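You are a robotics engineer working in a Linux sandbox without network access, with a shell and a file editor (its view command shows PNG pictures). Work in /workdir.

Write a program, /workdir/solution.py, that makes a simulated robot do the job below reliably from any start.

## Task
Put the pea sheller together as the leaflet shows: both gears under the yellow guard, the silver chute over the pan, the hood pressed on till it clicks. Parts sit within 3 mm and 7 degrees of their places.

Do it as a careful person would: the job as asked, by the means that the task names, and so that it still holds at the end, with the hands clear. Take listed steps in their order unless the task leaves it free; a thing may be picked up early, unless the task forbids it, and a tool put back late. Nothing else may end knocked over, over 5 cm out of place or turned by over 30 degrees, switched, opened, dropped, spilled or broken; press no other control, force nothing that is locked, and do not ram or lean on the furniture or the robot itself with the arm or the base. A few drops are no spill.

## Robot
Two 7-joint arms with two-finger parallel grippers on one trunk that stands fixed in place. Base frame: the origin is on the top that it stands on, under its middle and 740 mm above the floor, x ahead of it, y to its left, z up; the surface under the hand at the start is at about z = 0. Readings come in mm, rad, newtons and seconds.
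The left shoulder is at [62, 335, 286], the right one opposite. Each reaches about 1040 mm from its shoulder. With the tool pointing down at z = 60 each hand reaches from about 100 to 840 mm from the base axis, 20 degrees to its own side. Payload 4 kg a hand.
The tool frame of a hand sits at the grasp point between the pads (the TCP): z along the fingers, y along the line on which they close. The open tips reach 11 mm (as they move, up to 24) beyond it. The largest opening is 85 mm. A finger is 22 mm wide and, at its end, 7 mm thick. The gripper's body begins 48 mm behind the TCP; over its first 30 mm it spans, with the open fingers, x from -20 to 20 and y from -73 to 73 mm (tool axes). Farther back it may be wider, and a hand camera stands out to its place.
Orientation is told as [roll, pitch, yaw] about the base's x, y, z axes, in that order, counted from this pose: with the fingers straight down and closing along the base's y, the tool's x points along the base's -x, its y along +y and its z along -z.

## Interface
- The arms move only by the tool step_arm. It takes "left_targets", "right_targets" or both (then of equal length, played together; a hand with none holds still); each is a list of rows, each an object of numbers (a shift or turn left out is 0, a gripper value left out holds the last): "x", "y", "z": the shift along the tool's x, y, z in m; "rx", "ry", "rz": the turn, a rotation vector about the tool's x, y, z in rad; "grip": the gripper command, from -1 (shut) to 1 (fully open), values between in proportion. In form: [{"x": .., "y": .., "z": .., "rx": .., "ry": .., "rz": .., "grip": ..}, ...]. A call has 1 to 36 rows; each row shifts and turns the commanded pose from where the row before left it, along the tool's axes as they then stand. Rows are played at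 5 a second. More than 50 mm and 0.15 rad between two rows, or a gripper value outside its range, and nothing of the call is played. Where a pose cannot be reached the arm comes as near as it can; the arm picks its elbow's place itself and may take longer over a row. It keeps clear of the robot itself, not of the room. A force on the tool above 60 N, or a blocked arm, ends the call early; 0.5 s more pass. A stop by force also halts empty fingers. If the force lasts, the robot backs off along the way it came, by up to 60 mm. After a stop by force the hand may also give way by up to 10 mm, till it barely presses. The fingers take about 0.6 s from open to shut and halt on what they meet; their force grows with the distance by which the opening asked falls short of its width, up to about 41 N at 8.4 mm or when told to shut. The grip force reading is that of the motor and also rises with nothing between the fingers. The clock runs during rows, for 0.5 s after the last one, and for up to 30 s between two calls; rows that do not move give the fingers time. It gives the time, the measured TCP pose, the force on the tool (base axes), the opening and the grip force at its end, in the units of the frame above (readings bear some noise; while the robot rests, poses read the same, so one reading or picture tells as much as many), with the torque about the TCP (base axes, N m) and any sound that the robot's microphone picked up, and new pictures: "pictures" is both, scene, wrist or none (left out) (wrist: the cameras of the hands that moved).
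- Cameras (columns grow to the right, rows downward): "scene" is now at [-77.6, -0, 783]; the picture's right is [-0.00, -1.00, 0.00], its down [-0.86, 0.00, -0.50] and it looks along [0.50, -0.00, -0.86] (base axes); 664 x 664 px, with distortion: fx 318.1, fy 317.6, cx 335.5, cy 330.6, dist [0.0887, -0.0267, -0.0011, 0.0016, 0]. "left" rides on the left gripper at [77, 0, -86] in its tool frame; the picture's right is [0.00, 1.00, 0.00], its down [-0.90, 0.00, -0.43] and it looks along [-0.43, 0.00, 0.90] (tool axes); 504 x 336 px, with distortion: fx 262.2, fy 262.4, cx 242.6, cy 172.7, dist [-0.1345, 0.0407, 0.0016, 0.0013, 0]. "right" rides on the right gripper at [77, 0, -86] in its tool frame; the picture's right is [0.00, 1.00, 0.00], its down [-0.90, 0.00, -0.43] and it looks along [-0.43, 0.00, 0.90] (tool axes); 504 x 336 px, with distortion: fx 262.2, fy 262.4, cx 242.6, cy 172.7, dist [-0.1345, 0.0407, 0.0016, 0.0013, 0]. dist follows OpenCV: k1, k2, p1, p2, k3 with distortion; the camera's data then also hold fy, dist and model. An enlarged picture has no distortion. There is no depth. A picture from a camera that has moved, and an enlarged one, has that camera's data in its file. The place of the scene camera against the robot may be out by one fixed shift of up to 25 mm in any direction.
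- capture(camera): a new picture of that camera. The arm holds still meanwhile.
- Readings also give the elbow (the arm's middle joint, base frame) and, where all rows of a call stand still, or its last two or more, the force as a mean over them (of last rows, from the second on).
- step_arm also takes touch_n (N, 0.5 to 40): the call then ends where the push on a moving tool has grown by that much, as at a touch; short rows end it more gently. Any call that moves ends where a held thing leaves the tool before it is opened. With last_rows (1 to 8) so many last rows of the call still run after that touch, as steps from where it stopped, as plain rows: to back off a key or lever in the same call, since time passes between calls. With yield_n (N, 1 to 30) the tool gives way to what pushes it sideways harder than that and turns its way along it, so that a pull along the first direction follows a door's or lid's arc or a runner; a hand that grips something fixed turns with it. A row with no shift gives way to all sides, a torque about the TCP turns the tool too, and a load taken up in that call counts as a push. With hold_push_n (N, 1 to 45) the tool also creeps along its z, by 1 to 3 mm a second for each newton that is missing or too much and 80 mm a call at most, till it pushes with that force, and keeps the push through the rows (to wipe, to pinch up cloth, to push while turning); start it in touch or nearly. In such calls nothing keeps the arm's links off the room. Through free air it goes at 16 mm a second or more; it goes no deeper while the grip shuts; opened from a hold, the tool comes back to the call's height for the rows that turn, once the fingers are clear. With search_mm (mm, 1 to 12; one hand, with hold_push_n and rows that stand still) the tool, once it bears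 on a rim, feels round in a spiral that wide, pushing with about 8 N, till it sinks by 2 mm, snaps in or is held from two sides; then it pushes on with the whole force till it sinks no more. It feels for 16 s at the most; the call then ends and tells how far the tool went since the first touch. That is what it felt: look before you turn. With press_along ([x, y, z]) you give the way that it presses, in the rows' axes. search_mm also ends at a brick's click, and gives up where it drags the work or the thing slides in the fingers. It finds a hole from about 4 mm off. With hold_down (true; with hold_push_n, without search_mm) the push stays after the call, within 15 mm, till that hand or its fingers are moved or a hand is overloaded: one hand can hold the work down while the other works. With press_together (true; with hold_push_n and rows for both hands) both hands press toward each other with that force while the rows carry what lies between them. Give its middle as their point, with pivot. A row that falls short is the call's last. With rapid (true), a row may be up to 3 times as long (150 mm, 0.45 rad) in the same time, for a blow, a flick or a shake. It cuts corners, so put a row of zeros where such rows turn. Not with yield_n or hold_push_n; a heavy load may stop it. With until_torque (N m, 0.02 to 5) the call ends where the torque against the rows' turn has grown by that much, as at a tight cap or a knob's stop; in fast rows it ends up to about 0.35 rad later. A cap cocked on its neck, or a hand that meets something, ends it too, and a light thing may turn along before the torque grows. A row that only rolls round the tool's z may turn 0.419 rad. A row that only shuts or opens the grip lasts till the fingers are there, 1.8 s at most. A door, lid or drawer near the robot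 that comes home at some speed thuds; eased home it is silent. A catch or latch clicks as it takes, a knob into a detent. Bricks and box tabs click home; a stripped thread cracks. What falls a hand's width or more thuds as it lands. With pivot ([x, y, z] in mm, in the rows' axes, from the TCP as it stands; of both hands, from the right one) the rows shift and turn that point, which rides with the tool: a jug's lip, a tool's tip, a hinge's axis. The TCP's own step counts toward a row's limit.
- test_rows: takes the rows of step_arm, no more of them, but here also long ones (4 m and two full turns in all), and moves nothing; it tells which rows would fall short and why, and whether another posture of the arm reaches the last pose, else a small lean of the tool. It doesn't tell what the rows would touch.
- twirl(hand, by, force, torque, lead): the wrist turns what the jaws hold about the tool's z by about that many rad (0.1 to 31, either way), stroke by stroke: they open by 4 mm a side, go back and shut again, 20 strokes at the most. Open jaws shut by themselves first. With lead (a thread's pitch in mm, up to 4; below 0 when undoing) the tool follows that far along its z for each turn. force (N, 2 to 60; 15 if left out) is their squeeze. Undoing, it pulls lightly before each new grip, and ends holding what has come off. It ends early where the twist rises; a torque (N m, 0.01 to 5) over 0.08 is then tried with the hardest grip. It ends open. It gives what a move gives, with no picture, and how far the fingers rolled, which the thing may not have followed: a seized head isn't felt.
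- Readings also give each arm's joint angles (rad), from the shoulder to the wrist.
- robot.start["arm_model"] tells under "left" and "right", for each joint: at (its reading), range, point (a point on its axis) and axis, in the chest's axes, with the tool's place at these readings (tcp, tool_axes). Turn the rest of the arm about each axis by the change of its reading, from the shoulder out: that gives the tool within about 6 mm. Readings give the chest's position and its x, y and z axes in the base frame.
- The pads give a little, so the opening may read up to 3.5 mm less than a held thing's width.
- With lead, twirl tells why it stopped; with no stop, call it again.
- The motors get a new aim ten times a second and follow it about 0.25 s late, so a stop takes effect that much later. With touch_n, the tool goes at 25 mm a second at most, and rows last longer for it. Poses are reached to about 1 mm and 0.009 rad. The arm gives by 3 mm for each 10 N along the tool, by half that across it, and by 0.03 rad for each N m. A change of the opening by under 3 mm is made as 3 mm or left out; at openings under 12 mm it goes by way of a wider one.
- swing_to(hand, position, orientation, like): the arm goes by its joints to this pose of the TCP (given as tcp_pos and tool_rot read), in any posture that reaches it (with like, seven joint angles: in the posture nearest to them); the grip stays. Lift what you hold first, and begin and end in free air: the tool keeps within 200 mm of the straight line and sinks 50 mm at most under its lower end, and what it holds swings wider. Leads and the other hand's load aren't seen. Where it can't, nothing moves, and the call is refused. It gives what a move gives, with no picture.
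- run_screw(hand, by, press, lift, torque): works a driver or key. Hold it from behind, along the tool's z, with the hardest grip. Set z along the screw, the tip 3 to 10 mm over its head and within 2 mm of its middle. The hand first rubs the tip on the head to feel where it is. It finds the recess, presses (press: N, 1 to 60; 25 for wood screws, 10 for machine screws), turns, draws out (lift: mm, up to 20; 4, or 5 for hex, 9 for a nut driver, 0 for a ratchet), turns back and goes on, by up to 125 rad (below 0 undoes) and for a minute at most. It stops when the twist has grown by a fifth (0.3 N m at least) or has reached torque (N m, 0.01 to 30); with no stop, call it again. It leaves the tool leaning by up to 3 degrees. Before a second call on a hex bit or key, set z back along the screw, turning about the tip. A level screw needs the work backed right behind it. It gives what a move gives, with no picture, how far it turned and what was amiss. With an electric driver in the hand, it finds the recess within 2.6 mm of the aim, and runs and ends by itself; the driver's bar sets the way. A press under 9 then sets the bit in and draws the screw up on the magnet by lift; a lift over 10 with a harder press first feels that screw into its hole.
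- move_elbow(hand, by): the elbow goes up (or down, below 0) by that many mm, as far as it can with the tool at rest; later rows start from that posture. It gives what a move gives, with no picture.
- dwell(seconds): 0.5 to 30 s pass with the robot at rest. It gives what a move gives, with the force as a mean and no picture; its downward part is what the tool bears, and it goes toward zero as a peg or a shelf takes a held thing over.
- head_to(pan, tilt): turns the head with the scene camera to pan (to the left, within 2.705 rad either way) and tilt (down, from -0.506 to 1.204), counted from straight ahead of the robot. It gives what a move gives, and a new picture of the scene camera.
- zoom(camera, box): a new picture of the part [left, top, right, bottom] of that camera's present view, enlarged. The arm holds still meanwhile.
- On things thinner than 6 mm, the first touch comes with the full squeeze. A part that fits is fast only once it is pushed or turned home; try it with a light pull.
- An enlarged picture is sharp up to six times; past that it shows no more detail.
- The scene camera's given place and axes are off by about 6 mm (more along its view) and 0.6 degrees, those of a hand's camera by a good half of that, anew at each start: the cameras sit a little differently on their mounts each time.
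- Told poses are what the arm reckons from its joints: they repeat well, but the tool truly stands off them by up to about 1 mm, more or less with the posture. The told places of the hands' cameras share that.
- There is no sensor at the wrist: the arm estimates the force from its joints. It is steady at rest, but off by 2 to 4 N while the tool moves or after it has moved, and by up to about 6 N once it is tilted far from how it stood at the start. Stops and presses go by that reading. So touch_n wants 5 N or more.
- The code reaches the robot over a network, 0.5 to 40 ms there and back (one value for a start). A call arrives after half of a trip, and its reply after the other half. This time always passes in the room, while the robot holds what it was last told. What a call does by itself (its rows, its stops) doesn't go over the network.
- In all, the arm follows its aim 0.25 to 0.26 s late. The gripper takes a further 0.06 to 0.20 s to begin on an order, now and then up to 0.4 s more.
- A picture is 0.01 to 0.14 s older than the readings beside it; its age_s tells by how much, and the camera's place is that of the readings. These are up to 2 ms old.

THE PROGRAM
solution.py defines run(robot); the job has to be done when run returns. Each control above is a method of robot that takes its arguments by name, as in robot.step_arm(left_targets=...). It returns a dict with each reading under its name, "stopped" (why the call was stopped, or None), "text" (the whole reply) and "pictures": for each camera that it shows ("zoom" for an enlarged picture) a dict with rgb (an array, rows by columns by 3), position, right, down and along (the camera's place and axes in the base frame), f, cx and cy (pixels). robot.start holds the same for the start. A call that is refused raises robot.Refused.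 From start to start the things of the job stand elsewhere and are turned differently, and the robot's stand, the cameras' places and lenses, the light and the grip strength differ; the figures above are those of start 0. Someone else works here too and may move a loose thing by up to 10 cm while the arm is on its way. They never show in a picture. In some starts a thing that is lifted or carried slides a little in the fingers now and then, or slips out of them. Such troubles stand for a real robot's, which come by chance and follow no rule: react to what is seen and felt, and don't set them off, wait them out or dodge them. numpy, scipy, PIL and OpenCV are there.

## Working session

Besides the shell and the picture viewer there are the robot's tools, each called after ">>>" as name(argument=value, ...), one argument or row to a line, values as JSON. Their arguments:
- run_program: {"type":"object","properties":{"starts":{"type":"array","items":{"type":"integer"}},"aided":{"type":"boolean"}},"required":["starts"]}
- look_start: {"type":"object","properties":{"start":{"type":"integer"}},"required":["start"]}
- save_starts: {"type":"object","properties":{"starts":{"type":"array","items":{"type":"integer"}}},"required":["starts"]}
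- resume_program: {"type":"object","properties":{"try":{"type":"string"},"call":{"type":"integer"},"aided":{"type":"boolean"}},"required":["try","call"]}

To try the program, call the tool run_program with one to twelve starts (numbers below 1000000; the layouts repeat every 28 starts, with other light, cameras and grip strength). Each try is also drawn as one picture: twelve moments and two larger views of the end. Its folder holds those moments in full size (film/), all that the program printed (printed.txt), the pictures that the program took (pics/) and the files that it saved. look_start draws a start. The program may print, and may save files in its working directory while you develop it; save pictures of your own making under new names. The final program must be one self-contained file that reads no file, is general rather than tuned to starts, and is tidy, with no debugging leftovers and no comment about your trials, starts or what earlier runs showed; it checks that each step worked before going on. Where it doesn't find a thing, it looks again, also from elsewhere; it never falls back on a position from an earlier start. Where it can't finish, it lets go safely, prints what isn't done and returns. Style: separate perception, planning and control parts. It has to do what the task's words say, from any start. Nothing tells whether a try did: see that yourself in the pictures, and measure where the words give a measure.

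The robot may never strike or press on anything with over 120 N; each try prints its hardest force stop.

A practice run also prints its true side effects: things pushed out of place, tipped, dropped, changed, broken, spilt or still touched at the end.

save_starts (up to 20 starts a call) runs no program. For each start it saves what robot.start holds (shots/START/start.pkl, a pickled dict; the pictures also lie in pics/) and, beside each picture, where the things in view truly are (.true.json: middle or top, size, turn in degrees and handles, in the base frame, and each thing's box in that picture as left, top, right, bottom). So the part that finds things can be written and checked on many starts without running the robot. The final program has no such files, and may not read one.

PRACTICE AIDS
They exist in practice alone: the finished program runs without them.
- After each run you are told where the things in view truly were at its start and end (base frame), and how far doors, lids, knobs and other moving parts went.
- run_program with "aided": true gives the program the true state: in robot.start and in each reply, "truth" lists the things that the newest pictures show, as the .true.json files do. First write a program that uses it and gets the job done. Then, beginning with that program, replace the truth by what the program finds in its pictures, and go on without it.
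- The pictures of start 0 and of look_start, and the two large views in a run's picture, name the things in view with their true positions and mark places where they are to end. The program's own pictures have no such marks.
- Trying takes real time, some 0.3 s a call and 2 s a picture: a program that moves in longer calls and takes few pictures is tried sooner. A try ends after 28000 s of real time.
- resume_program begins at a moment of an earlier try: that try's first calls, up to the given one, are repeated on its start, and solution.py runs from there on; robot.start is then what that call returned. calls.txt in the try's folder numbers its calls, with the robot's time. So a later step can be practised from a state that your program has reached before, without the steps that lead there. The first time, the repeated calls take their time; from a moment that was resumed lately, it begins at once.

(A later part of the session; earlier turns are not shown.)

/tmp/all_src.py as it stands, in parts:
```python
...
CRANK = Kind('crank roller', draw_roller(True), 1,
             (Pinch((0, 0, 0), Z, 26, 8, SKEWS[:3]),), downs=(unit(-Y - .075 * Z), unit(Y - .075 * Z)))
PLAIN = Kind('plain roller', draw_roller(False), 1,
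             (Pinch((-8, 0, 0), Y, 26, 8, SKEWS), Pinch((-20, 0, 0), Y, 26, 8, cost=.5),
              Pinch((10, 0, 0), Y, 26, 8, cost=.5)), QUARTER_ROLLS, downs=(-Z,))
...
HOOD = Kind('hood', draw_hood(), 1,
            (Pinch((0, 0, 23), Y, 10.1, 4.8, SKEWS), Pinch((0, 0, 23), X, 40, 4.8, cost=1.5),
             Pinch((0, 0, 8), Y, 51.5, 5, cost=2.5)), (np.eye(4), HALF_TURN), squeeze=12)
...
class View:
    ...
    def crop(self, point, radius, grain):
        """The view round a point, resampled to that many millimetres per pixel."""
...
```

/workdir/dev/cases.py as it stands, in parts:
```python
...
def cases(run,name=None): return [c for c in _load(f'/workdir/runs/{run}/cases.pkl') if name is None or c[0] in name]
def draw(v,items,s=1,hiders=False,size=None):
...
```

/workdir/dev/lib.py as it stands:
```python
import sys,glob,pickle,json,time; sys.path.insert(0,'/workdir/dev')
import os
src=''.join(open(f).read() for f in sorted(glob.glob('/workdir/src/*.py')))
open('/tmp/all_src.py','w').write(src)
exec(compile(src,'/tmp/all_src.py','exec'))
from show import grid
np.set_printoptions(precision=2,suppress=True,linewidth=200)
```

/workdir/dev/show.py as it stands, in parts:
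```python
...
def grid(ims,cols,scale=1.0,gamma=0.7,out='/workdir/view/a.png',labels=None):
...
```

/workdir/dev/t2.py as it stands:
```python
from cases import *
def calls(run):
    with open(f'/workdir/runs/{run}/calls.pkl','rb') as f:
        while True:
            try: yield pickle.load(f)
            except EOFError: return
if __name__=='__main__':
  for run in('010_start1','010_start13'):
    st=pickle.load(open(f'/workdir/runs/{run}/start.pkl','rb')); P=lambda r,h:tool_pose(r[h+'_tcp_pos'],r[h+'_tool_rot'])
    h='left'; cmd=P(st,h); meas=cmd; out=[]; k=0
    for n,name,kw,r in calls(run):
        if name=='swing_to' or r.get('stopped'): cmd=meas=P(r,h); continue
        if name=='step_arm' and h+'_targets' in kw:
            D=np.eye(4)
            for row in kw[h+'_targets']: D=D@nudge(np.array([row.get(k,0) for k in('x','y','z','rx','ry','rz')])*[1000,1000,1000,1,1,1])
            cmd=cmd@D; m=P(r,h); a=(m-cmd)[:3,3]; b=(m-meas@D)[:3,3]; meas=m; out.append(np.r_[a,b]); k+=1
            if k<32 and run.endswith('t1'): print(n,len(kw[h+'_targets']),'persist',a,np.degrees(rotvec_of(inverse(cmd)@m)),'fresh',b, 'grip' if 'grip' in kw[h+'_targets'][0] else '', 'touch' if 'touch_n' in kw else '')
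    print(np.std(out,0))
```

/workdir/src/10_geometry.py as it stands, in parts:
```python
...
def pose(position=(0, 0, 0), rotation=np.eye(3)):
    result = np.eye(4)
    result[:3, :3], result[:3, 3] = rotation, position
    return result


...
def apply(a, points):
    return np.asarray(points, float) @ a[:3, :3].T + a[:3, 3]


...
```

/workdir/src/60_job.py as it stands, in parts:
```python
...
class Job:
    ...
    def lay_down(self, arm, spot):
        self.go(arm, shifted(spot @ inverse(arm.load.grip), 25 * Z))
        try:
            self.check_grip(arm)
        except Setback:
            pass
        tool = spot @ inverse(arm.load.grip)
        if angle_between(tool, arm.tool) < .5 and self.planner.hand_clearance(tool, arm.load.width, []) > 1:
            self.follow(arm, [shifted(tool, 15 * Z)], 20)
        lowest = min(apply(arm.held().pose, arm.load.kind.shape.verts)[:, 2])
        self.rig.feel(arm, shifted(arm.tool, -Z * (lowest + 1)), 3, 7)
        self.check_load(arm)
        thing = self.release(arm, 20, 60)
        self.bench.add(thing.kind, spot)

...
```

```bash
cd /workdir/runs; for s in 0 1 2 3 5 8 13 14 16 18 19 21; do echo "== $s: $(grep -E 'PRINT (Setback|Not)|STOP' 011_start$s/log.txt | sed 's/.*PRINT //; s/Setback: //; s/.*STOP /STOP:/' | cut -c1-75 | uniq -c | tr -s ' ' | tr '\n' ';') $(tail -1 011_start$s/log.txt)"; done; sed -n '/==== 12/,$p' 011_start5/log.txt | cut -c1-230 | head -50
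```

```text
== 0:  1 the fingers did not close on the bronze bearing.; 1 STOP:stopped in row 5 (left hand): the force on the tool changed by as much; 8 the left hand has no clear way.; 1 Not finished: the hood could not be set.;  451.2 #302 END cpu 58
== 1:  2 the nylon bearing is not where it was seen.; 4 the fingers did not close on the hood.; 1 the hood is not where it was seen.; 3 the fingers did not close on the hood.; 1 Not finished: the hood could not be set.;  558.4 #387 END cpu 99
== 2:  1 the pea pan is not where it was seen.; 1 the bronze bearing sits badly in the fingers.; 1 Not finished: there is no room to lay the bronze bearing down.;  136.6 #84  END cpu 49
== 3:  8 there is no way to take the crank roller.; 1 Not finished: the crank roller could not be set.;  150.0 #117 END cpu 53
== 5:  1 STOP:stopped in row 5 (right hand): the force on the tool changed by as muc; 8 the right hand has no clear way.; 1 Not finished: the hood could not be set.;  411.1 #288 END cpu 55
== 8:  8 there is no way to take the crank roller.; 1 Not finished: the crank roller could not be set.;  175.9 #129 END cpu 58
== 13:  1 STOP:stopped in row 4 (left hand): the held thing left the tool; the comman; 1 the hull chute slipped out of the fingers.; 1 STOP:stopped in row 18 (left hand): the force on the tool changed by as muc; 2 STOP:stopped in row 5 (left hand): the force on the tool changed by as much; 1 STOP:stopped in row 9 (left hand): the force on the tool changed by as much; 1 the left hand fell short of where it was sent.; 1 Not finished: no hood is to be found.;  528.2 #389 END cpu 95
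== 14:  1 Not finished: the right hand has no clear way.;   34.4 #26  END cpu 8
== 16:  1 the fingers did not close on the bronze bearing.; 8 there is no way to take the crank roller.; 1 Not finished: the crank roller could not be set.;  168.2 #136 END cpu 57
== 18:  8 the right hand has no clear way.; 1 Not finished: the bronze bearing could not be set.;  139.2 #75  END cpu 50
== 19:  1 the fingers did not close on the bronze bearing.; 1 STOP:stopped in row 6 (right hand): the force on the tool changed by as muc; 1 the crank roller is not where it was seen.; 1 the crank roller sits badly in the fingers.; 1 Not finished: there is no room to lay the crank roller down.;  209.2 #135 END cpu 51
== 21:  3 STOP:stopped in row 18 (right hand): the force on the tool changed by as mu; 1 the left hand has no clear way.; 1 STOP:stopped in row 6 (left hand): the held thing left the tool; the comman; 1 the hood slipped out of the fingers.; 1 STOP:stopped in row 6 (left hand): the force on the tool changed by as much; 1 STOP:stopped in row 9 (left hand): the force on the tool changed by as much; 1 the left hand fell short of where it was sent.; 1 Not finished: no hood is to be found.;  657.3 #453 END cpu 109
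 385.0 #269 fit ==== 12 hood
 385.0 #270    test: right hand would fall short: row 8, 9, 10 (row 8: the arm would meet the other arm; short by 219.0 mm and 0.297 rad; no clear posture reaches the last
 388.7 #272    travel left True to [481.57 286.46 521.9 ] off [-0.07  0.64 -0.9 ] 0.3 w 49.9
 394.1 #274    travel right True to [839.08 -51.79 108.02] off [-0.58  0.19 -1.12] 0.1 w 32.0
 394.1 #275    locate_near hood 0.59 shown 0.91 at [906.44 -12.33  15.97] err [-2.56 -1.33 -0.03] yaw -0.3 tilt 0.2/0 moved 4.5
 394.1 #276 pick right hood final=True pinch 0 lean 44 skew 0.0 open 32
 395.8 #277    travel right True to [877.63 -30.22  66.82] off [-0.63  0.62 -0.82] 0.1 w 32.0
 397.8 #278    feel True off [-0.78  0.44 -0.65] F [-1.6  0.1 -1.1]
 400.2 #280    travel right True to [895.8 -18.2  68.5] off [ 0.3  0.5 -0.2] 0.1 w 9.9
 400.2 #280    pick width 9.9/10.1 q [ 0.34  1.24  0.14  0.77 -0.67  0.46  0.7 ]
 404.4 #282    travel right True to [477.78 -29.87 203.96] off [-0.78 -0.23 -0.36] 0.2 w 9.9
 404.4 #282 line_up 
 404.4 #283    locate_held hood 0.65 shown 0.46 at [491.71 -30.54 178.49] err [-0.29 -0.54  2.49] yaw -0.3 tilt 2.7/0 slid [ 3.49  0.45 -0.37] [-0.25 -2.6   0.09]
 404.4 #283    refine frame 0.00 [0.86 0.02 0.12] [-0.01 -0.02  0.03]
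 406.2 #284    travel right True to [473.71 -29.54 190.6 ] off [ 0.09  0.04 -0.3 ] 0.3 w 9.9
 407.7 #285    STOP stopped in row 5 (right hand): the force on the tool changed by as much as was asked; the commanded pose now lies on the row's line, as far along as the tool got [('right_force', [-2.2, 1.2, -0.2])]
 407.7 #285    EXTRA {'stopped in row 5 (right hand)': "the force on the tool changed by as much as was asked; the commanded pose now lies on the row's line, as far along as the tool got"}
 407.7 #285    feel False off [ 0.49 -0.26  9.8 ] F [-2.2  1.2 -0.2]
 407.7 #285 release 
 410.2 #287    travel right True to [474.1 -29.9 244.3] off [-0.9  0.7 -0.2] 0.0 w 17.9
 410.2 #287 press_down 
 411.1 #288 PRINT Setback: the right hand has no clear way.
 411.1 #288 recover 
 411.1 #288 survey 
 411.1 #288 PRINT Setback: the right hand has no clear way.
 411.1 #288 recover 
 411.1 #288 survey 
 411.1 #288 PRINT Setback: the right hand has no clear way.
 411.1 #288 recover 
 411.1 #288 survey 
 411.1 #288 PRINT Setback: the right hand has no clear way.
 411.1 #288 recover 
 411.1 #288 survey 
 411.1 #288 PRINT Setback: the right hand has no clear way.
 411.1 #288 recover 
 411.1 #288 survey 
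 411.1 #288 PRINT Setback: the right hand has no clear way.
 411.1 #288 recover 
 411.1 #288 survey 
 411.1 #288 PRINT Setback: the right hand has no clear way.
 411.1 #288 recover 
 411.1 #288 survey 
 411.1 #288 PRINT Setback: the right hand has no clear way.
 411.1 #288 PRINT Not finished: the hood could not be set.
 411.1 #288 Traceback (most recent call last):
  File "solution.py", line 2075, in run
    try: _run(spy)
         ~~~~^^^^^
  File "solution.py", line 1941, in run
    job.park(arm)
```

```bash
cd /workdir/runs; sed -n '/==== 12/,$p' 011_start13/log.txt | grep -v -E 'EXTRA|discover|test:' | cut -c1-200 | head -42; echo; sed -n '/==== 12/,$p' 011_start0/log.txt | grep -v -E 'EXTRA|discover|test:' | cut -c1-200 | head -20
```

```text
 381.6 #271 fit ==== 12 hood
 385.3 #274    travel right True to [ 481.72 -286.44  521.9 ] off [-0.12 -0.86  0.  ] 0.2 w 50.5
 389.9 #276    travel left True to [821.38  60.59 119.8 ] off [ 0.52 -0.09 -1.3 ] 0.3 w 31.5
 389.9 #277    locate_near hood 0.77 shown 0.92 at [863.68  22.61  14.65] err [ 0.68  0.61 -1.35] yaw 0.2 tilt 0.3/0 moved 2.0
 389.9 #278 pick left hood final=True pinch 0 lean 33 skew 0.0 open 32
 391.4 #279    travel left True to [843.44  39.74  70.54] off [-0.14 -0.44 -2.04] 0.4 w 31.5
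 393.4 #280    feel True off [-0.25 -0.1  -2.05] F [ 1.  -1.2 -1.4]
 395.8 #282    travel left True to [856.1  28.7  67.6] off [-0.1  0.1 -1. ] 0.1 w 10.0
 395.8 #282    pick width 10.0/10.1 q [ 0.24  1.24 -0.13  0.65 -0.16  0.74  0.56]
 400.3 #284    travel left True to [430.81 -29.98 205.52] off [ 0.79 -0.22 -0.02] 0.2 w 10.0
 400.3 #284 line_up 
 400.3 #285    locate_held hood 0.88 shown 0.46 at [439.2  -30.05 178.7 ] err [-1.8  -0.05  0.7 ] yaw 0.1 tilt 1.4/0 slid [ 0.21 -0.13 -2.48] [ 0.    1.53 -0.04]
 400.3 #285    refine frame 0.00 [ 0.23  0.17 -0.07] [0.   0.01 0.03]
 402.2 #286    travel left True to [433.1  -30.13 193.53] off [ 0.2  -0.77  0.27] 0.3 w 10.0
 403.7 #287    STOP stopped in row 5 (left hand): the force on the tool changed by as much as was asked; the commanded pose now lies on the row's line, as far along as the tool got [('left_force', [-0
 403.7 #287    feel False off [-0.3  -0.37 10.67] F [-0.7 -0.4 -3.4]
 404.8 #288    travel left True to [432.8  -30.5  203.53] off [0.6  0.   0.07] 0.5 w 10.0
 404.8 #288 line_up 
 404.8 #289    locate_held hood 0.88 shown 0.50 at [443.28 -30.39 176.66] err [1.28 0.61 0.66] yaw 0.2 tilt 0.7/1 slid [2.6  0.02 1.48] [-0.05 -0.37  0.11]
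 404.8 #289    refine frame 0.01 [ 0.17  0.03 -0.11] [0.   0.01 0.02]
 406.6 #290    travel left True to [429.84 -30.11 193.36] off [ 0.26  0.11 -0.56] 0.6 w 10.0
 408.5 #291    STOP stopped in row 5 (left hand): the force on the tool changed by as much as was asked; the commanded pose now lies on the row's line, as far along as the tool got [('left_force', [1.
 408.5 #291    feel False off [ 0.96 -0.29  5.14] F [ 1.1  0.3 -1.8]
 408.5 #291 release 
 410.9 #293    travel left True to [430.2 -30.  242.1] off [-0.3 -0.2 -0.4] 0.7 w 18.0
 410.9 #293 press_down 
 415.2 #296    travel left True to [440.07 -29.97 215.91] off [ 0.13 -0.13 -0.61] 0.4 w 0.0
 417.5 #297    STOP stopped in row 9 (left hand): the force on the tool changed by as much as was asked; the commanded pose now lies on the row's line, as far along as the tool got [('left_force', [-0
 417.5 #297    feel False off [-0.07 -0.13  4.29] F [-0.2  0.3  0.6]
 421.0 #298    press (25, 3) at [440.4 -30.2 193.8] F [-4.4  4.7 24.2]
 422.4 #299    travel left False to [440.07 -29.97 235.91] off [  0.13  -0.03 -15.41] 0.2 w 0.0
 422.4 #299 PRINT Setback: the left hand fell short of where it was sent.
 422.4 #299 recover 
 422.4 #299 survey 
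 425.2 #301    travel left True to [481.56 286.3  521.91] off [-0.46  0.2   0.89] 0.2 w 0.0
 425.2 #305    overview None
 425.2 #305    locate_near frame 0.75 shown 0.47 at [439.77 -54.84  74.11]  moved 0.8
 425.2 #305 search 
 425.2 #305 survey 
 425.2 #309    overview None
 425.2 #309    locate_near frame 0.77 shown 0.48 at [439.93 -55.21  73.79]  moved 0.3
 433.4 #311    travel right True to [594.12   7.31 230.77] off [ 0.48 -0.41 -0.57] 0.0 w 50.5

 426.1 #285 fit ==== 12 hood
 433.5 #288    travel left True to [855.82 111.43 107.95] off [ 0.18  2.47 -1.25] 0.1 w 40.3
 433.5 #289    locate_near hood 0.62 shown 0.91 at [920.47  73.35  15.22] err [-0.53 -1.65 -0.78] yaw 0.3 tilt 0.2/0 moved 1.0
 433.5 #290 pick left hood final=True pinch 0 lean 44 skew 0.2 open 40
 435.2 #291    travel left True to [891.58  91.04  66.1 ] off [ 0.12 -1.14 -0.2 ] 0.4 w 40.3
 437.1 #292    feel True off [-0.08 -0.79 -0.31] F [-0.5 -0.3 -2.2]
 439.6 #294    travel left True to [910.6  79.   67.8] off [ 0.6 -0.5 -0.1] 0.0 w 10.1
 439.6 #294    pick width 10.1/10.1 q [ 0.17  1.24 -0.1   0.77 -0.39  0.44  0.67]
 444.1 #296    travel left True to [478.3  -29.64 204.06] off [ 0.6  -0.36  0.94] 0.2 w 10.1
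 444.1 #296 line_up 
 444.1 #297    locate_held hood 0.88 shown 0.43 at [489.09 -29.63 179.73] err [0.09 0.37 1.73] yaw 0.1 tilt 2.9/0 slid [ 0.15 -0.41 -3.39] [ 0.28 -2.68 -0.12]
 444.1 #297    refine frame 0.00 [-0.05  0.25 -0.09] [0.01 0.01 0.02]
 446.2 #298    travel left True to [478.65 -29.91 191.03] off [ 0.35 -0.29  0.67] 0.3 w 10.1
 447.8 #299    STOP stopped in row 5 (left hand): the force on the tool changed by as much as was asked; the commanded pose now lies on the row's line, as far along as the tool got [('left_force', [-0
 447.8 #299    feel False off [-0.45  0.11  8.27] F [-0.1 -1.  -4.1]
 447.8 #299 release 
 450.2 #301    travel left True to [478.5 -30.4 244. ] off [ 0.2 -0.3  0.8] 0.4 w 18.0
 450.2 #301 press_down 
 451.2 #302 PRINT Setback: the left hand has no clear way.
 451.2 #302 recover 
```

```bash
cd /workdir/dev; python cases.py size=504 '011_start13:kind=="hood" and n>300 and name!="locate_lying"' '011_start5:kind=="hood" and n>270' '011_start1:kind=="hood" and n>300 and n<330'
```

```text
(no output)
```

View /workdir/view/a.png

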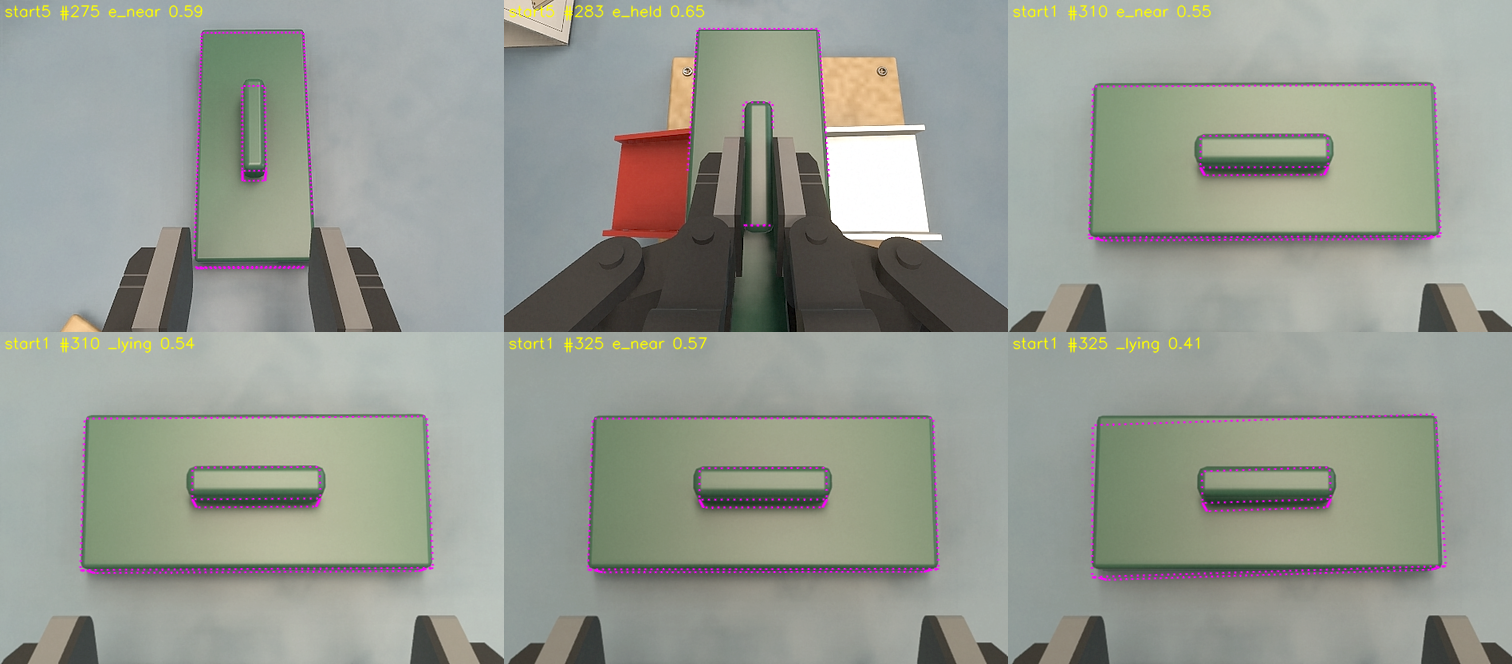

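```bash
cd /workdir/dev; python - <<'E'
from t2 import *
for k,name,kw,r in calls('011_start13'):
    if k in(298,299): print(k,name,str(kw)[:200],'\n',r['text'][:900],'\n')
E
cd ../runs; f(){ grep -v -E 'EXTRA|discover|test:|overview' | cut -c1-190; }; echo 0; grep -B7 -m1 'did not close' 011_start0/log.txt | f; echo 16;  grep -B6 -m1 'did not close' 011_start16/log.txt | f; echo 14; tail -22 011_start14/log.txt | head -10 | f; echo 2; grep -B8 -m1 'sits badly' 011_start2/log.txt | f; echo 19;  sed -n '/==== 3/,$p' 011_start19/log.txt | f | head -40
```

```text
298 step_arm {'left_targets': [{'z': 0.0}, {'z': 0.0}, {'z': 0.0}, {'z': 0.0}, {'z': 0.0}, {'z': 0.0}, {'z': 0.0}, {'z': 0.0}, {'z': 0.0}, {'z': 0.0}, {'z': 0.0}, {'z': 0.0}, {'z': 0.0}, {'z': 0.0}, {'z': 0.0}], ' 
 t: 421.0
left_tcp_pos: [440.4, -30.2, 193.8]
left_tool_rot: [-0.002, 0.0, 1.571]
left_force: [-4.4, 4.7, 24.2]
left_mean force: [-4.27, 4.5, 22.67]
left_ft_torque: [0.24, -0.11, 0.01]
left_gripper_width: 0.0
left_grip_force: 44.9
left_joint angles: [0.716, 0.602, -0.068, 1.396, 0.044, 1.143, 0.78]
left_elbow: [243.1, 178.1, 632.9]
right_tcp_pos: [481.3, -286.9, 521.9]
right_tool_rot: [0.295, 0.0, -1.471]
right_force: [-0.4, -0.9, 0.0]
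right_mean force: [-0.41, -0.95, 0.03]
right_ft_torque: [0.2, 0.06, 0.11]
right_gripper_width: 50.5
right_grip_force: 0.2
right_joint angles: [0.552, 0.093, 0.536, 1.121, -0.068, 1.648, 1.63]
right_elbow: [98.9, -313.0, 704.9]
left joints allow a turn about the tool's z of: [2.967, -4.538]
chest position: [-0.2, -0.1, 285.8]
chest axes: [[1.0, 0.0, 0.0004], [0.0, 1.0, 0.0], [-0.0004, 0.0, 1.0]]
head pan, tilt: [-0.157, 1.08] 

299 step_arm {'left_targets': [{'x': -7.522167214034425e-05, 'y': 8.027394606267535e-05, 'z': -0.014036940367089728, 'rx': -0.00040103522464958523, 'ry': -0.00011951869962246364, 'rz': -7.582005209782316e-05}, {'x 
 t: 422.4
left_tcp_pos: [440.2, -30.0, 220.5]
left_tool_rot: [0.002, -0.003, 1.571]
left_force: [0.6, -0.8, -1.4]
left_ft_torque: [-0.06, 0.01, 0.09]
left_gripper_width: 0.0
left_grip_force: 41.9
left_joint angles: [0.714, 0.579, -0.073, 1.344, 0.044, 1.223, 0.78]
left_elbow: [238.0, 182.9, 638.1]
right_tcp_pos: [481.5, -286.9, 521.7]
right_tool_rot: [0.295, 0.0, -1.471]
right_force: [-0.2, -1.0, -0.2]
right_ft_torque: [0.16, 0.09, 0.13]
right_gripper_width: 50.5
right_grip_force: 0.1
right_joint angles: [0.552, 0.093, 0.536, 1.121, -0.068, 1.648, 1.63]
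right_elbow: [99.0, -312.9, 703.9]
left joints allow a turn about the tool's z of: [2.967, -4.538]
chest position: [-0.1, -0.1, 285.8]
chest axes: [[1.0, 0.0, 0.0], [0.0, 1.0, 0.0], [0.0, 0.0, 1.0]]
head pan, tilt: [-0.157, 1.08] 

0
 115.1 #66     travel right True to [ 481.84 -286.32  522.06] off [-0.84 -0.58 -1.06] 0.2 w 26.4
 120.9 #68     travel left True to [ 213.94 -315.59  117.19] off [ 0.16 -0.61 -0.69] 0.3 w 40.3
 120.9 #69     locate_near bronze bearing 0.93 shown 1.00 at [ 215.1  -316.58    6.85] err [ 0.1   0.42 -0.15] yaw -0.1 tilt 0.1/0 moved 1.5
 120.9 #70  pick left bronze bearing final=True pinch 0 lean 0 skew 0.0 open 41
 122.5 #71     travel left True to [ 215.14 -316.55   59.05] off [ 0.46 -0.35  0.25] 0.2 w 40.3
 124.5 #72     feel True off [ 0.48  0.07 -0.55] F [-2.  -0.3  0.7]
 128.7 #75     travel left True to [ 215.18 -316.51  117.05] off [0.12 0.11 0.15] 0.2 w 41.3
 128.7 #75  PRINT Setback: the fingers did not close on the bronze bearing.
16
 119.4 #72     travel right True to [299.84 -73.63 113.03] off [-0.44 -1.07 -1.03] 0.2 w 33.6
 119.4 #73     locate_near bronze bearing 0.90 shown 1.00 at [261.12 -67.12   6.84] err [ 1.12 -0.12 -0.16] yaw 0.3 tilt 0.0/0 moved 2.1
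 119.4 #74  pick right bronze bearing final=False pinch 0 lean 22 skew 0.0 open 33
 121.6 #75     travel right True to [279.34 -69.26  59.08] off [ 0.26 -0.94 -1.08] 0.2 w 33.1
 123.7 #76     feel True off [-0.74 -1.34 -0.51] F [ 0.7 -1.7  3.2]
 127.9 #79     travel right True to [300.91 -71.78 112.86] off [ 0.69 -1.22 -0.36] 0.1 w 32.9
 127.9 #79  PRINT Setback: the fingers did not close on the bronze bearing.
14
  22.8 #17     travel left True to [520.18 -30.66 254.65] off [ 0.02 -0.44 -0.15] 0.2 w 85.0
  22.8 #18     calibrate 3 views 0.79 frame [490.96 -30.76   0.28] [-0.05 -0.08 -0.4 ] cam [1.76 1.21 3.09] [ 0.09 -0.55  0.11]
  27.8 #20     travel left True to [481.85 286.17 522.16] off [ 0.65 -0.47  1.04] 0.3 w 85.0
  31.4 #22     travel right True to [442.94 -35.88 249.99] off [-0.14  0.38  0.21] 0.3 w 85.0
  34.4 #25     travel right True to [493.89 -35.38 256.43] off [ 0.41 -0.02 -0.43] 0.3 w 85.0
  34.4 #26     calibrate 2 views 0.79 frame [490.72 -30.54   0.3 ] [-0.04 -0.02 -0.35] cam [-1.61 -0.76  0.59] [0.25 0.08 0.07]
  34.4 #26  PRINT Not finished: the right hand has no clear way.
  34.4 #26  Traceback (most recent call last):
  File "solution.py", line 2075, in run
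    try: _run(spy)
2
 125.3 #76     travel right True to [ 348.83 -207.17   59.58] off [0.67 0.57 0.02] 0.2 w 41.2
 127.2 #77     feel True off [0.68 0.49 0.02] F [-0.7  1.3  0.8]
 129.7 #79     travel right True to [ 349.5 -206.7   52.5] off [ 0.6  0.  -0.2] 0.0 w 18.8
 129.7 #79     pick width 18.8/18.9 q [ 0.4   0.5   0.01  2.27 -0.    0.37  0.54]
 132.8 #81     travel right True to [394.09 -30.02 188.47] off [ 1.21  0.22 -0.77] 0.2 w 18.8
 132.8 #81  line_up 
 132.8 #82     locate_held bronze bearing 0.59 shown 0.89 at [394.48 -30.89 165.51] err [-0.52 -0.89 -1.49] yaw 0.1 tilt 20.2/0 slid [-3.51 -0.83  1.56] [ -0.33 -20.23   0.06]
 132.8 #82     refine frame 0.84 [-0.9   0.02  0.58] [ 0.03 -0.01  0.03]
 132.8 #82  PRINT Setback: the bronze bearing sits badly in the fingers.
19
 156.2 #95  fit ==== 3 crank roller
 159.8 #98     travel left True to [481.58 286.58 521.7 ] off [-0.18  1.12 -1.2 ] 0.1 w 26.5
 164.5 #100    travel right True to [ 799.23 -172.95  114.24] off [-0.03  0.25  0.16] 0.2 w 48.4
 164.5 #101    locate_near crank roller 0.73 shown 1.00 at [ 849.06 -144.77   10.05] err [-1.94  0.23 -0.95] yaw 0.3 tilt 86.4/87 moved 1.2
 164.5 #102 pick right crank roller final=False pinch 0 lean 22 skew 0.0 open 48
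 166.3 #103    travel right True to [ 819.94 -171.32   59.68] off [-0.04  0.32 -0.08] 0.3 w 48.4
 168.2 #104    feel True off [ 0.54 -0.34 -0.12] F [-1.  -0.8  0.9]
 171.2 #106    travel right True to [ 832.5 -171.5   55.7] off [-0.6  0.   0.6] 0.1 w 25.2
 171.2 #106    pick width 25.2/26 q [ 0.25  1.14  0.04  0.81  0.08  0.81 -0.11]
 171.2 #106 lay_down 
 175.5 #108    travel right True to [ 345.17 -205.63   56.29] off [-0.57 -0.07  0.11] 0.2 w 25.2
 175.5 #109    locate_held crank roller 0.66 shown 0.72 at [ 374.18 -196.01   35.38] err [-1.82 -1.01 -0.62] yaw -0.6 tilt 85.7/86 slid [-0.39  0.03  0.46] [ 0.15 -0.85 -0.35]
 176.9 #110    travel right True to [ 345.15 -205.48   46.76] off [0.35 0.08 0.04] 0.0 w 25.2
 179.0 #111    STOP stopped in row 6 (right hand): the force on the tool changed by as much as was asked; the commanded pose now lies on the row's line, as far along as the tool got [('right
 179.0 #111    feel False off [-0.1   0.4   0.74] F [-1.   1.2  1.6]
 179.0 #111 release 
 181.5 #113    travel right True to [ 345.4 -205.    91.4] off [ 0.   0.  -0.6] 0.0 w 46.3
 183.1 #115    travel right True to [ 353.96 -203.13  118.67] off [ 0.74 -0.27  0.03] 0.0 w 46.3
 183.1 #116    locate_near crank roller 0.33 shown 1.00 at [ 374.32 -194.97   11.26] err [-2.68  0.03  0.26] yaw -0.2 tilt 88.1/87 moved 1.6
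 183.1 #116    locate_lying crank roller 0.31 shown 1.00 at [ 370.97 -193.25    6.41] err [-6.03  1.75 -4.59] yaw -4.8 tilt 83.7/87
 183.1 #116 PRINT Setback: the crank roller is not where it was seen.
 183.1 #116 recover 
 183.1 #116 survey 
 188.4 #118    travel right True to [ 481.96 -286.13  521.61] off [-0.06 -0.07 -0.01] 0.3 w 46.3
 188.4 #122    locate_near frame 0.76 shown 0.85 at [489.92 -55.07  73.28]  moved 0.1
 195.0 #124    travel right True to [ 353.04 -202.21  118.71] off [-0.24  0.11 -0.31] 0.1 w 46.3
 195.0 #125    locate_near crank roller 0.86 shown 0.76 at [ 375.41 -194.82   10.69] err [-1.59  0.18 -0.31] yaw -0.3 tilt 86.4/87 moved 1.8
 195.0 #126 pick right crank roller final=True pinch 0 lean 4 skew 0.0 open 48
 196.7 #127    travel right True to [ 351.79 -205.98   60.16] off [-0.19 -0.22  0.14] 0.1 w 46.3
 198.6 #128    feel True off [ 0.66  0.08 -0.72] F [-2.1 -1.   1.1]
 201.6 #130    travel right True to [ 351.3 -207.6   52.7] off [-0.3 -0.3 -0.2] 0.0 w 25.2
 201.6 #130    pick width 25.2/26 q [ 0.49  0.52  0.08  2.22 -0.01  0.45  2.21]
 204.9 #132    travel right True to [489.93 -29.88 180.98] off [ 0.07 -0.02 -0.58] 0.2 w 25.2
 204.9 #132 line_up 
 204.9 #133    locate_held crank roller 0.48 shown 0.42 at [503.24  -5.02 171.12] err [-2.76 -0.02  6.12] yaw 0.7 tilt 89.5/90 slid [ 0.32  0.14 -1.37] [  0.2  -22.    -0.94]
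 204.9 #133    refine frame 0.78 [-0.67  0.57 -0.2 ] [-0.04 -0.01 -0.01]
 204.9 #133 PRINT Setback: the crank roller sits badly in the fingers.
 204.9 #133 recover 
 204.9 #133 put_back 
 204.9 #133 PRINT Not finished: there is no room to lay the crank roller down.
```

```bash
cd /workdir/dev; python - <<'E'
from t2 import *
for run,ks in(('011_start0',(72,73)),('011_start16',(76,77)),('011_start19',range(40,95))):
  for k,name,kw,r in calls(run):
    if k in ks and name=='step_arm' and 'grip' in str(kw): h=list(kw)[0][:-8]; print(run,k,'%.1f'%((kw[h+'_targets'][0]['grip']+1)*42.5),r[h+'_gripper_width'],r[h+'_grip_force'],r[h+'_force'],r[h+'_tcp_pos'])
E
python cases.py size=504 '011_start2:n==82 and name=="locate_held"' '011_start19:n in (109,116,125,133) and name in("locate_held","locate_near")' '011_start0:n==69'
```

```text
011_start0 73 9.9 9.1 0.1 [-2.0, -0.2, 0.7] [215.6, -316.5, 26.4]
011_start16 77 9.9 8.8 0.0 [0.2, -1.4, 4.0] [267.5, -69.3, 28.7]
011_start19 43 65.0 65.2 0.0 [-0.1, -0.5, 2.4] [489.6, -96.8, 49.5]
011_start19 47 40.9 41.2 0.0 [0.4, -1.4, -0.4] [489.9, -97.0, 109.2]
011_start19 53 9.9 10.4 0.1 [0.2, -2.7, 1.0] [325.8, -191.3, 26.4]
011_start19 54 40.9 41.2 0.2 [0.2, -2.7, 1.0] [325.8, -191.3, 26.4]
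011_start19 63 40.9 40.7 0.1 [-0.7, 1.2, 1.5] [480.6, 286.6, 521.8]
011_start19 69 9.9 18.8 42.5 [0.4, -0.3, 2.2] [270.4, -179.6, 27.7]
011_start19 76 26.9 26.5 0.0 [0.3, -0.2, 1.5] [443.7, -29.9, 112.1]
011_start19 80 40.9 41.6 0.0 [-0.5, -0.3, 0.2] [444.5, -29.5, 207.2]
011_start19 86 9.9 18.8 45.2 [-0.2, -0.8, -0.4] [293.0, -281.4, 26.8]
011_start19 93 26.9 26.5 0.0 [-0.7, 0.1, 0.5] [535.6, -28.9, 112.5]
```

View /workdir/view/a.png

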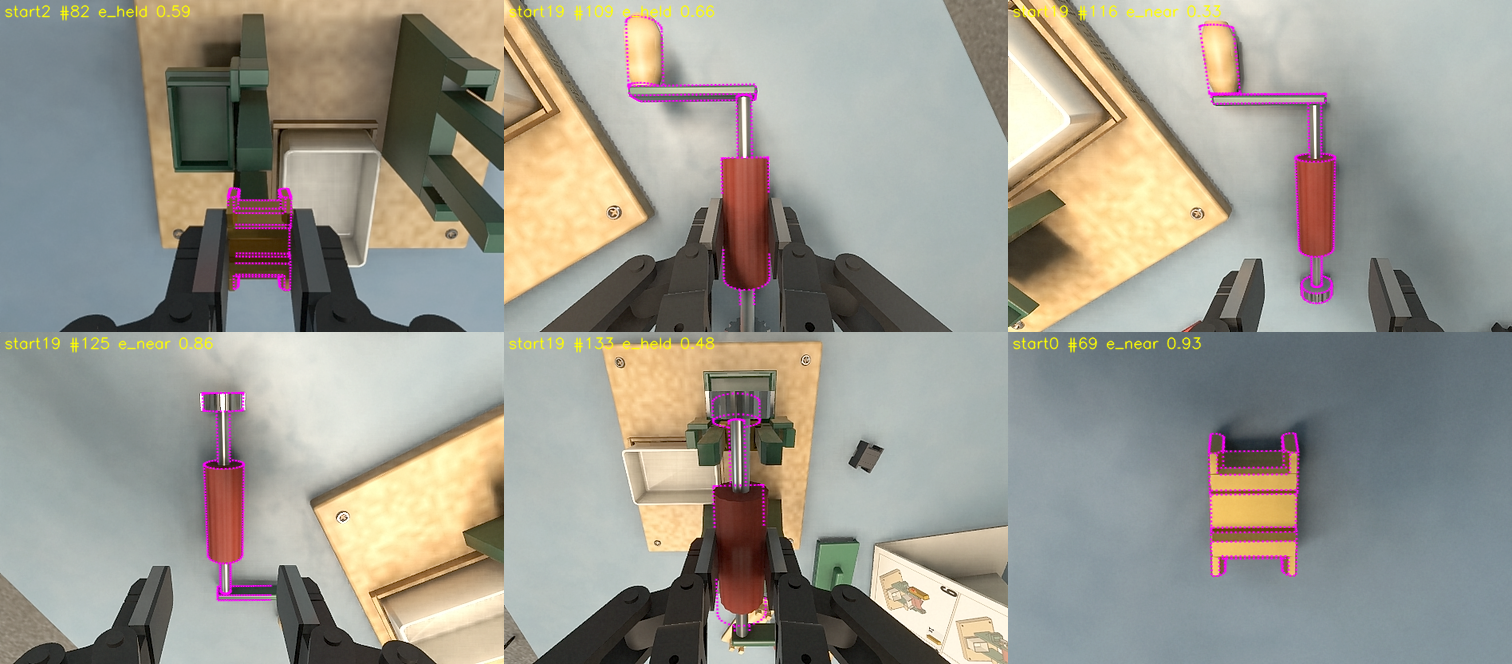

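```bash
cd /workdir/dev; cat > stats.py <<'E'
from cases import *
import collections
NAME=lambda k:'roller hood' if k is HOOD else k.name
def truth_of(c,kind,at):
    T=[t for t in c[4]['t'] if t['name']==NAME(kind)]
    return min(T,key=lambda t:np.linalg.norm(t['centre']-apply(at,kind.shape.centre))) if T else None
def load_all(pat,names):
    return [(os.path.basename(r),c) for r in sorted(glob.glob('/workdir/runs/'+pat)) if os.path.exists(r+'/cases.pkl') for c in cases(os.path.basename(r),names)]
def bcentre(kind,at):
    return apply(at,kind.shape.centre)
if __name__=='__main__':
  for name in sys.argv[2:]:
    D=collections.defaultdict(list)
    for run,c in load_all(sys.argv[1],[name]):
        k,r=c[2][1],c[3]; t=truth_of(c,k,r.pose)
        if t is None: D[k.name].append((r.score,np.nan,np.nan,np.nan,np.nan)); continue
        e=bcentre(k,r.pose)-t['centre']; tilt=np.degrees(np.arccos(np.clip(r.pose[2,2],-1,1))); dt=min(abs(tilt-t['tilt']),abs(180-tilt-t['tilt'])) if k not in(PLAIN,CRANK) else np.degrees(abs(np.arcsin(r.pose[2,0])))*(name=='locate_held')
        D[k.name].append((r.score,np.hypot(*e[:2]),e[2],dt,t['tilt']))
        if np.hypot(*e[:2])>2.5 or abs(e[2])>3 or dt>3.5 or r.score<.55 or (name=='locate_held' and k not in (PLAIN,CRANK) and t['tilt']>2): print('  ',run[4:],c[1],k.name,'%.2f'%r.score,e,'tilt %.1f/%d'%(tilt,t['tilt']),'%.1f'%dt)
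    for k,v in D.items(): v=np.array(v); print(name,k,len(v),'score',np.percentile(v[:,0],[0,20,50]),'xy',np.nanpercentile(v[:,1],[50,90]),'z',np.nanpercentile(v[:,2],[10,50,90]),'tilt',np.nanpercentile(v[:,3],[50,90]))
E
python stats.py '011*' locate_held locate_seated locate_near 2>&1 | grep -v -i warn | cut -c1-150
```

```text
  return _nanquantile_unchecked(
   start0 224 pressure block 0.74 [ 0.59 -1.78 -3.05] tilt 4.6/0 4.6
   start0 227 pressure block 0.75 [ 1.12 -2.11 -3.51] tilt 1.1/5 3.9
   start1 102 crank roller 0.73 [-3.37 -0.28  0.17] tilt 89.4/89 0.9
   start18 45 pea pan 0.64 [-0.18  0.81 -0.43] tilt 89.4/90 0.6
   start19 133 crank roller 0.48 [-2.76 -0.02  6.12] tilt 89.5/90 22.0
   start2 82 bronze bearing 0.59 [-0.52 -0.89 -1.49] tilt 20.2/0 20.2
   start21 47 pea pan 0.70 [2.2  1.76 0.04] tilt 0.4/0 0.4
   start21 243 hull chute 0.88 [-0.73  0.4   0.28] tilt 4.5/4 0.5
   start21 254 hull chute 0.83 [-1.32  0.12  0.59] tilt 2.3/3 0.7
   start21 339 hood 0.90 [0.82 2.64 2.42] tilt 1.8/1 0.8
   start5 117 crank roller 0.70 [-2.39 -0.98 -0.59] tilt 90.2/92 2.2
   start8 52 pea pan 0.72 [-0.1   1.22  0.91] tilt 3.8/5 1.2
locate_held pea pan 15 score [0.64 0.72 0.83] xy [0.89 2.14] z [-0.46 -0.06  1.02] tilt [0.57 1.02]
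locate_held bronze bearing 19 score [0.59 0.86 0.89] xy [0.72 1.11] z [-0.51  0.05  0.66] tilt [0.37 0.66]
locate_held crank roller 8 score [0.48 0.65 0.7 ] xy [1.98 2.95] z [-0.6   0.05  1.99] tilt [0.94 8.17]
locate_held nylon bearing 10 score [0.85 0.86 0.87] xy [0.77 0.98] z [-0.91  0.29  0.61] tilt [0.52 0.98]
locate_held plain roller 6 score [0.73 0.75 0.78] xy [0.4  0.76] z [-0.7  -0.24  0.07] tilt [0.84 1.4 ]
locate_held pressure block 13 score [0.74 0.82 0.86] xy [0.86 1.81] z [-2.68 -0.72 -0.02] tilt [0.51 3.37]
locate_held hull chute 10 score [0.83 0.84 0.85] xy [0.87 1.33] z [-0.19  0.04  0.6 ] tilt [0.57 0.71]
locate_held feed chute 5 score [0.77 0.77 0.81] xy [0.84 1.05] z [-0.07  0.35  1.01] tilt [0.36 0.78]
locate_held gear guard 5 score [0.9  0.9  0.91] xy [0.68 1.16] z [-1.32  0.16  0.39] tilt [0.3  0.43]
locate_held hood 6 score [0.65 0.79 0.88] xy [1.02 2.28] z [0.37 1.21 2.46] tilt [1.35 2.81]
   start0 116 crank roller 0.79 [-0.59  4.05 -1.19] tilt 1.2/9 0.0
   start1 107 crank roller 0.66 [-4.72  0.34 -0.82] tilt 3.4/2 0.0
   start1 184 plain roller 0.65 [ 3.08 -0.49  7.58] tilt 1.6/30 0.0
   start13 113 crank roller 0.68 [0.01 4.29 1.38] tilt 1.3/9 0.0
   start21 108 bronze bearing 0.53 [-0.55  0.88  0.94] tilt 0.4/0 0.4
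   start21 125 crank roller 0.65 [-1.26  2.63  1.17] tilt 0.5/6 0.0
   start5 122 crank roller 0.70 [-2.62  2.03 -1.09] tilt 6.4/0 0.0
locate_seated pea pan 11 score [0.73 0.83 0.87] xy [1.15 2.02] z [-0.42 -0.23  0.07] tilt [0.54 0.81]
locate_seated bronze bearing 18 score [0.53 0.9  0.92] xy [0.92 1.24] z [-0.3   0.28  1.05] tilt [0.64 1.63]
locate_seated crank roller 5 score [0.65 0.66 0.68] xy [4.09 4.56] z [-1.15 -0.82  1.3 ] tilt [0. 0.]
locate_seated nylon bearing 10 score [0.84 0.88 0.91] xy [0.99 1.29] z [1.61 2.01 2.33] tilt [0.39 0.66]
locate_seated plain roller 5 score [0.65 0.71 0.77] xy [0.72 2.18] z [-0.82  0.04  4.7 ] tilt [0. 0.]
locate_seated pressure block 10 score [0.9  0.91 0.92] xy [0.56 0.95] z [-0.59 -0.23  0.02] tilt [0.49 0.8 ]
locate_seated hull chute 5 score [0.9  0.9  0.91] xy [1.11 1.77] z [0.2  0.45 0.81] tilt [0.46 0.54]
locate_seated feed chute 5 score [0.77 0.79 0.84] xy [0.81 0.86] z [0.19 0.7  0.9 ] tilt [0.39 0.65]
locate_seated gear guard 5 score [0.84 0.89 0.91] xy [1.72 2.06] z [-0.61 -0.05  0.12] tilt [2.78 2.88]
   start1 94 crank roller 0.71 [-2.49 -0.37 -0.15] tilt 87.4/87 0.0
   start1 113 nylon bearing 0.34 [-87.84 -28.6    0.08] tilt 0.1/0 0.1
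   start1 142 nylon bearing 0.34 [-87.99 -29.08   0.15] tilt 0.1/0 0.1
   start1 280 hood 0.55 [-2.11 -0.21 -1.62] tilt 0.1/0 0.1
   start1 310 hood 0.55 [-1.65 -0.2  -2.1 ] tilt 0.5/0 0.5
   start1 340 hood 0.46 [-0.39 -0.71 -2.62] tilt 0.4/0 0.4
   start19 116 crank roller 0.33 [-2.68  0.03  0.26] tilt 88.1/87 0.0
   start2 45 pea pan 0.30 [-512.55 -106.3     0.25] tilt 0.1/0 0.1
   start21 39 pea pan 0.84 [ 2.61  1.44 -0.44] tilt 0.3/0 0.3
   start21 307 hood 0.62 [ 4.07  3.24 -0.9 ] tilt 0.4/0 0.4
   start21 325 hood 0.76 [3.47 0.95 0.94] tilt 0.3/0 0.3
   start21 331 hood 0.66 [1.15 3.16 0.52] tilt 0.3/0 0.3
   start5 275 hood 0.59 [-2.56 -1.33 -0.03] tilt 0.2/0 0.2
locate_near frame 65 score [0.64 0.74 0.75] xy [nan nan] z [nan nan nan] tilt [nan nan]
locate_near pea pan 15 score [0.3  0.69 0.82] xy [1.13 2.66] z [-1.02 -0.53  0.13] tilt [0.27 0.39]
locate_near bronze bearing 22 score [0.9  0.93 0.94] xy [0.8  1.24] z [-0.15 -0.04  0.12] tilt [0.04 0.06]
locate_near crank roller 12 score [0.33 0.69 0.72] xy [1.49 2.51] z [-2.   -0.61 -0.08] tilt [0. 0.]
locate_near nylon bearing 12 score [0.34 0.86 0.87] xy [ 1.25 83.34] z [0.17 0.66 0.87] tilt [0.09 0.11]
locate_near plain roller 6 score [0.8  0.81 0.83] xy [0.65 1.11] z [-1.86 -1.36 -0.47] tilt [0. 0.]
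locate_near pressure block 11 score [0.84 0.86 0.9 ] xy [0.48 1.25] z [-0.32 -0.17 -0.01] tilt [0.12 0.19]
locate_near hull chute 6 score [0.87 0.89 0.94] xy [0.66 1.26] z [-0.18  0.06  0.45] tilt [0.28 0.34]
locate_near feed chute 5 score [0.82 0.84 0.85] xy [0.65 1.48] z [-0.3  -0.12  0.16] tilt [0.18 0.29]
locate_near gear guard 5 score [0.89 0.92 0.94] xy [0.71 0.85] z [-0.94 -0.75 -0.69] tilt [0.19 0.24]
locate_near hood 15 score [0.46 0.55 0.58] xy [1.86 3.5 ] z [-2.3  -1.62  0.3 ] tilt [0.35 0.55]
```

```bash
cd /workdir/dev; python - <<'E'
from stats import *
C=load_all('011*',['locate_near','locate_held','locate_seated']); seen={}
for run,c in C:
    for t in c[4]['t']: 
        if t['name'] not in seen and (t['tilt']==0 or 'roller' in t['name']): seen[t['name']]=t
for k,t in seen.items(): print(k,t['size'],t['foot_top_z'],t['tilt'])
ims=[]
for run,c in C:
    if c[2][1] is HOOD and (run[9:],c[1]) in (('0',289),('13',277),('21',307),('21',325),('21',339),('13',289)):
        ims.append(draw(c[2][0].crop(apply(c[3].pose,HOOD.shape.centre),68,.265),[]))
grid(ims,3,1,gamma=1)
E
f(){ grep -v -E 'EXTRA|discover|test:|overview' | cut -c1-190; }; sed -n '/==== 0/,$p' ../runs/011_start18/log.txt | f | head -60 | grep -E 'pick|PRINT|locate|lay|travel' | head -40
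```

```text
pea pan [57.0, 87.0, 34.0] [0.0, 34.0] 0
bronze bearing [19.0, 29.0, 14.0] [0.0, 14.0] 0
nylon bearing [19.0, 29.0, 27.0] [0.0, 27.0] 0
pressure block [19.0, 29.0, 20.0] [0.0, 20.0] 0
crank roller [184.0, 25.0, 75.0] [-4.0, 26.0] 87
plain roller [135.0, 25.0, 25.0] [-3.0, 34.0] 6
feed chute [103.0, 63.0, 46.0] [0.0, 46.0] 0
hull chute [103.0, 63.0, 36.0] [0.0, 36.0] 0
gear guard [24.0, 42.0, 75.0] [0.0, 75.0] 0
roller hood [117.0, 53.0, 31.0] [0.0, 31.0] 0
roller rest [120.0, 48.0, 27.0] [0.0, 27.0] 0
leaflet [420.0, 193.0, 265.0] [0.0, 265.0] 0
  44.7 #33     locate_near frame 0.75 shown 1.00 at [490.09 -54.29  73.42]  moved 0.1
  83.0 #36     travel right True to [459.41 133.71 102.24] off [-0.31 -0.11 -0.84] 0.2 w 79.2
  83.0 #37     locate_near pea pan 0.84 shown 1.00 at [511.67 105.73  16.63] err [ 0.67  0.73 -0.37] yaw -0.4 tilt 179.7/0 moved 4.2
  83.0 #38  pick right pea pan final=False pinch 0 lean 22 skew 0.0 open 79
  84.9 #39     travel right True to [497.28 114.18  56.  ] off [ 0.02 -0.48 -0.2 ] 0.4 w 79.2
  89.4 #42     travel right True to [508.  108.3  51. ] off [-0.3 -0.5  0.3] 0.1 w 56.8
  89.4 #42     pick width 56.8/57 q [ 0.94  0.98 -0.04  1.21  0.51  0.98  1.36]
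  89.4 #42  lay_down 
  95.6 #44     travel right True to [481.67 135.19  73.47] off [ 0.23  0.11 -0.87] 0.2 w 56.8
  95.6 #45     locate_held pea pan 0.64 shown 0.89 at [489.82 140.81  68.57] err [-0.18  0.81 -0.43] yaw 0.3 tilt 89.4/90 slid [ 0.61 -0.74 -0.24] [ 0.26  0.69 -0.06]
  96.9 #46     travel right True to [482.09 134.54  62.73] off [ 0.41 -0.34 -0.73] 0.4 w 56.8
 101.0 #49     travel right True to [482.6 133.6 106.6] off [ 0.6 -0.8  0.4] 0.2 w 77.2
 106.7 #52     travel right True to [ 481.75 -286.3   521.93] off [-0.45 -0.6   0.67] 0.3 w 77.2
 110.5 #54     travel left True to [494.37 142.53 145.61] off [ 0.23 -0.13 -0.51] 0.1 w 79.2
 110.5 #55     locate_near pea pan 0.58 shown 1.00 at [489.58 138.82  42.99] err [-0.42  0.82 -1.01] yaw 0.3 tilt 89.6/90 moved 1.5
 110.5 #55     locate_lying pea pan 0.71 shown 1.00 at [490.35 139.27  42.89] err [ 0.35  1.27 -1.11] yaw 0.2 tilt 90.2/90
 115.8 #59     travel left True to [481.73 286.55 521.97] off [-0.43 -0.25  0.43] 0.1 w 79.2
 120.2 #60     travel right True to [424.01 100.49 121.44] off [-0.11 -0.49  0.16] 0.2 w 77.2
 120.2 #61     locate_near pea pan 0.70 shown 1.00 at [491.13 139.87  42.24] err [ 1.13  1.87 -1.76] yaw 0.2 tilt 90.1/90 moved 1.2
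 120.2 #62  pick right pea pan final=True pinch 0 lean 44 skew 0.0 open 79
 121.9 #63     travel right True to [459.69 121.58  79.25] off [-0.19  0.32  0.05] 0.0 w 77.2
 126.2 #66     travel right True to [479.2 132.9  80.9] off [0. 0. 0.] 0.1 w 56.8
 126.2 #66     pick width 56.8/57 q [ 1.4   0.84  0.61  1.96  0.19 -0.24 -0.79]
 133.2 #68     travel right True to [ 490.13 -111.39   70.99] off [-0.23  0.39 -0.49] 0.2 w 56.8
 133.2 #69     locate_held pea pan 0.94 shown 0.83 at [488.79 -97.54  58.43] err [-1.21  1.46  0.43] yaw 0.3 tilt 0.4/0 slid [-1.03  0.98 -1.78] [ 0.15 -0.15 -0.14]
 134.9 #70     travel right True to [ 491.3  -110.63   59.37] off [-0.1   0.03  0.33] 0.1 w 56.8
 139.2 #73     travel right True to [ 490.8 -110.4  106.5] off [-0.1  0.5  0.3] 0.1 w 65.3
 139.2 #74     locate_seated pea pan 0.90 shown 0.92 at [491.1  -95.98  34.9 ] err [ 0.1   2.02 -0.1 ] yaw 0.1 tilt 0.3/0
 139.2 #74  PRINT pea pan: set [1.  1.4 0.2]
 139.2 #75  PRINT Setback: the right hand has no clear way.
 139.2 #75  PRINT Setback: the right hand has no clear way.
 139.2 #75  PRINT Setback: the right hand has no clear way.
 139.2 #75  PRINT Setback: the right hand has no clear way.
 139.2 #75  PRINT Setback: the right hand has no clear way.
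 139.2 #75  PRINT Setback: the right hand has no clear way.
 139.2 #75  PRINT Setback: the right hand has no clear way.
```

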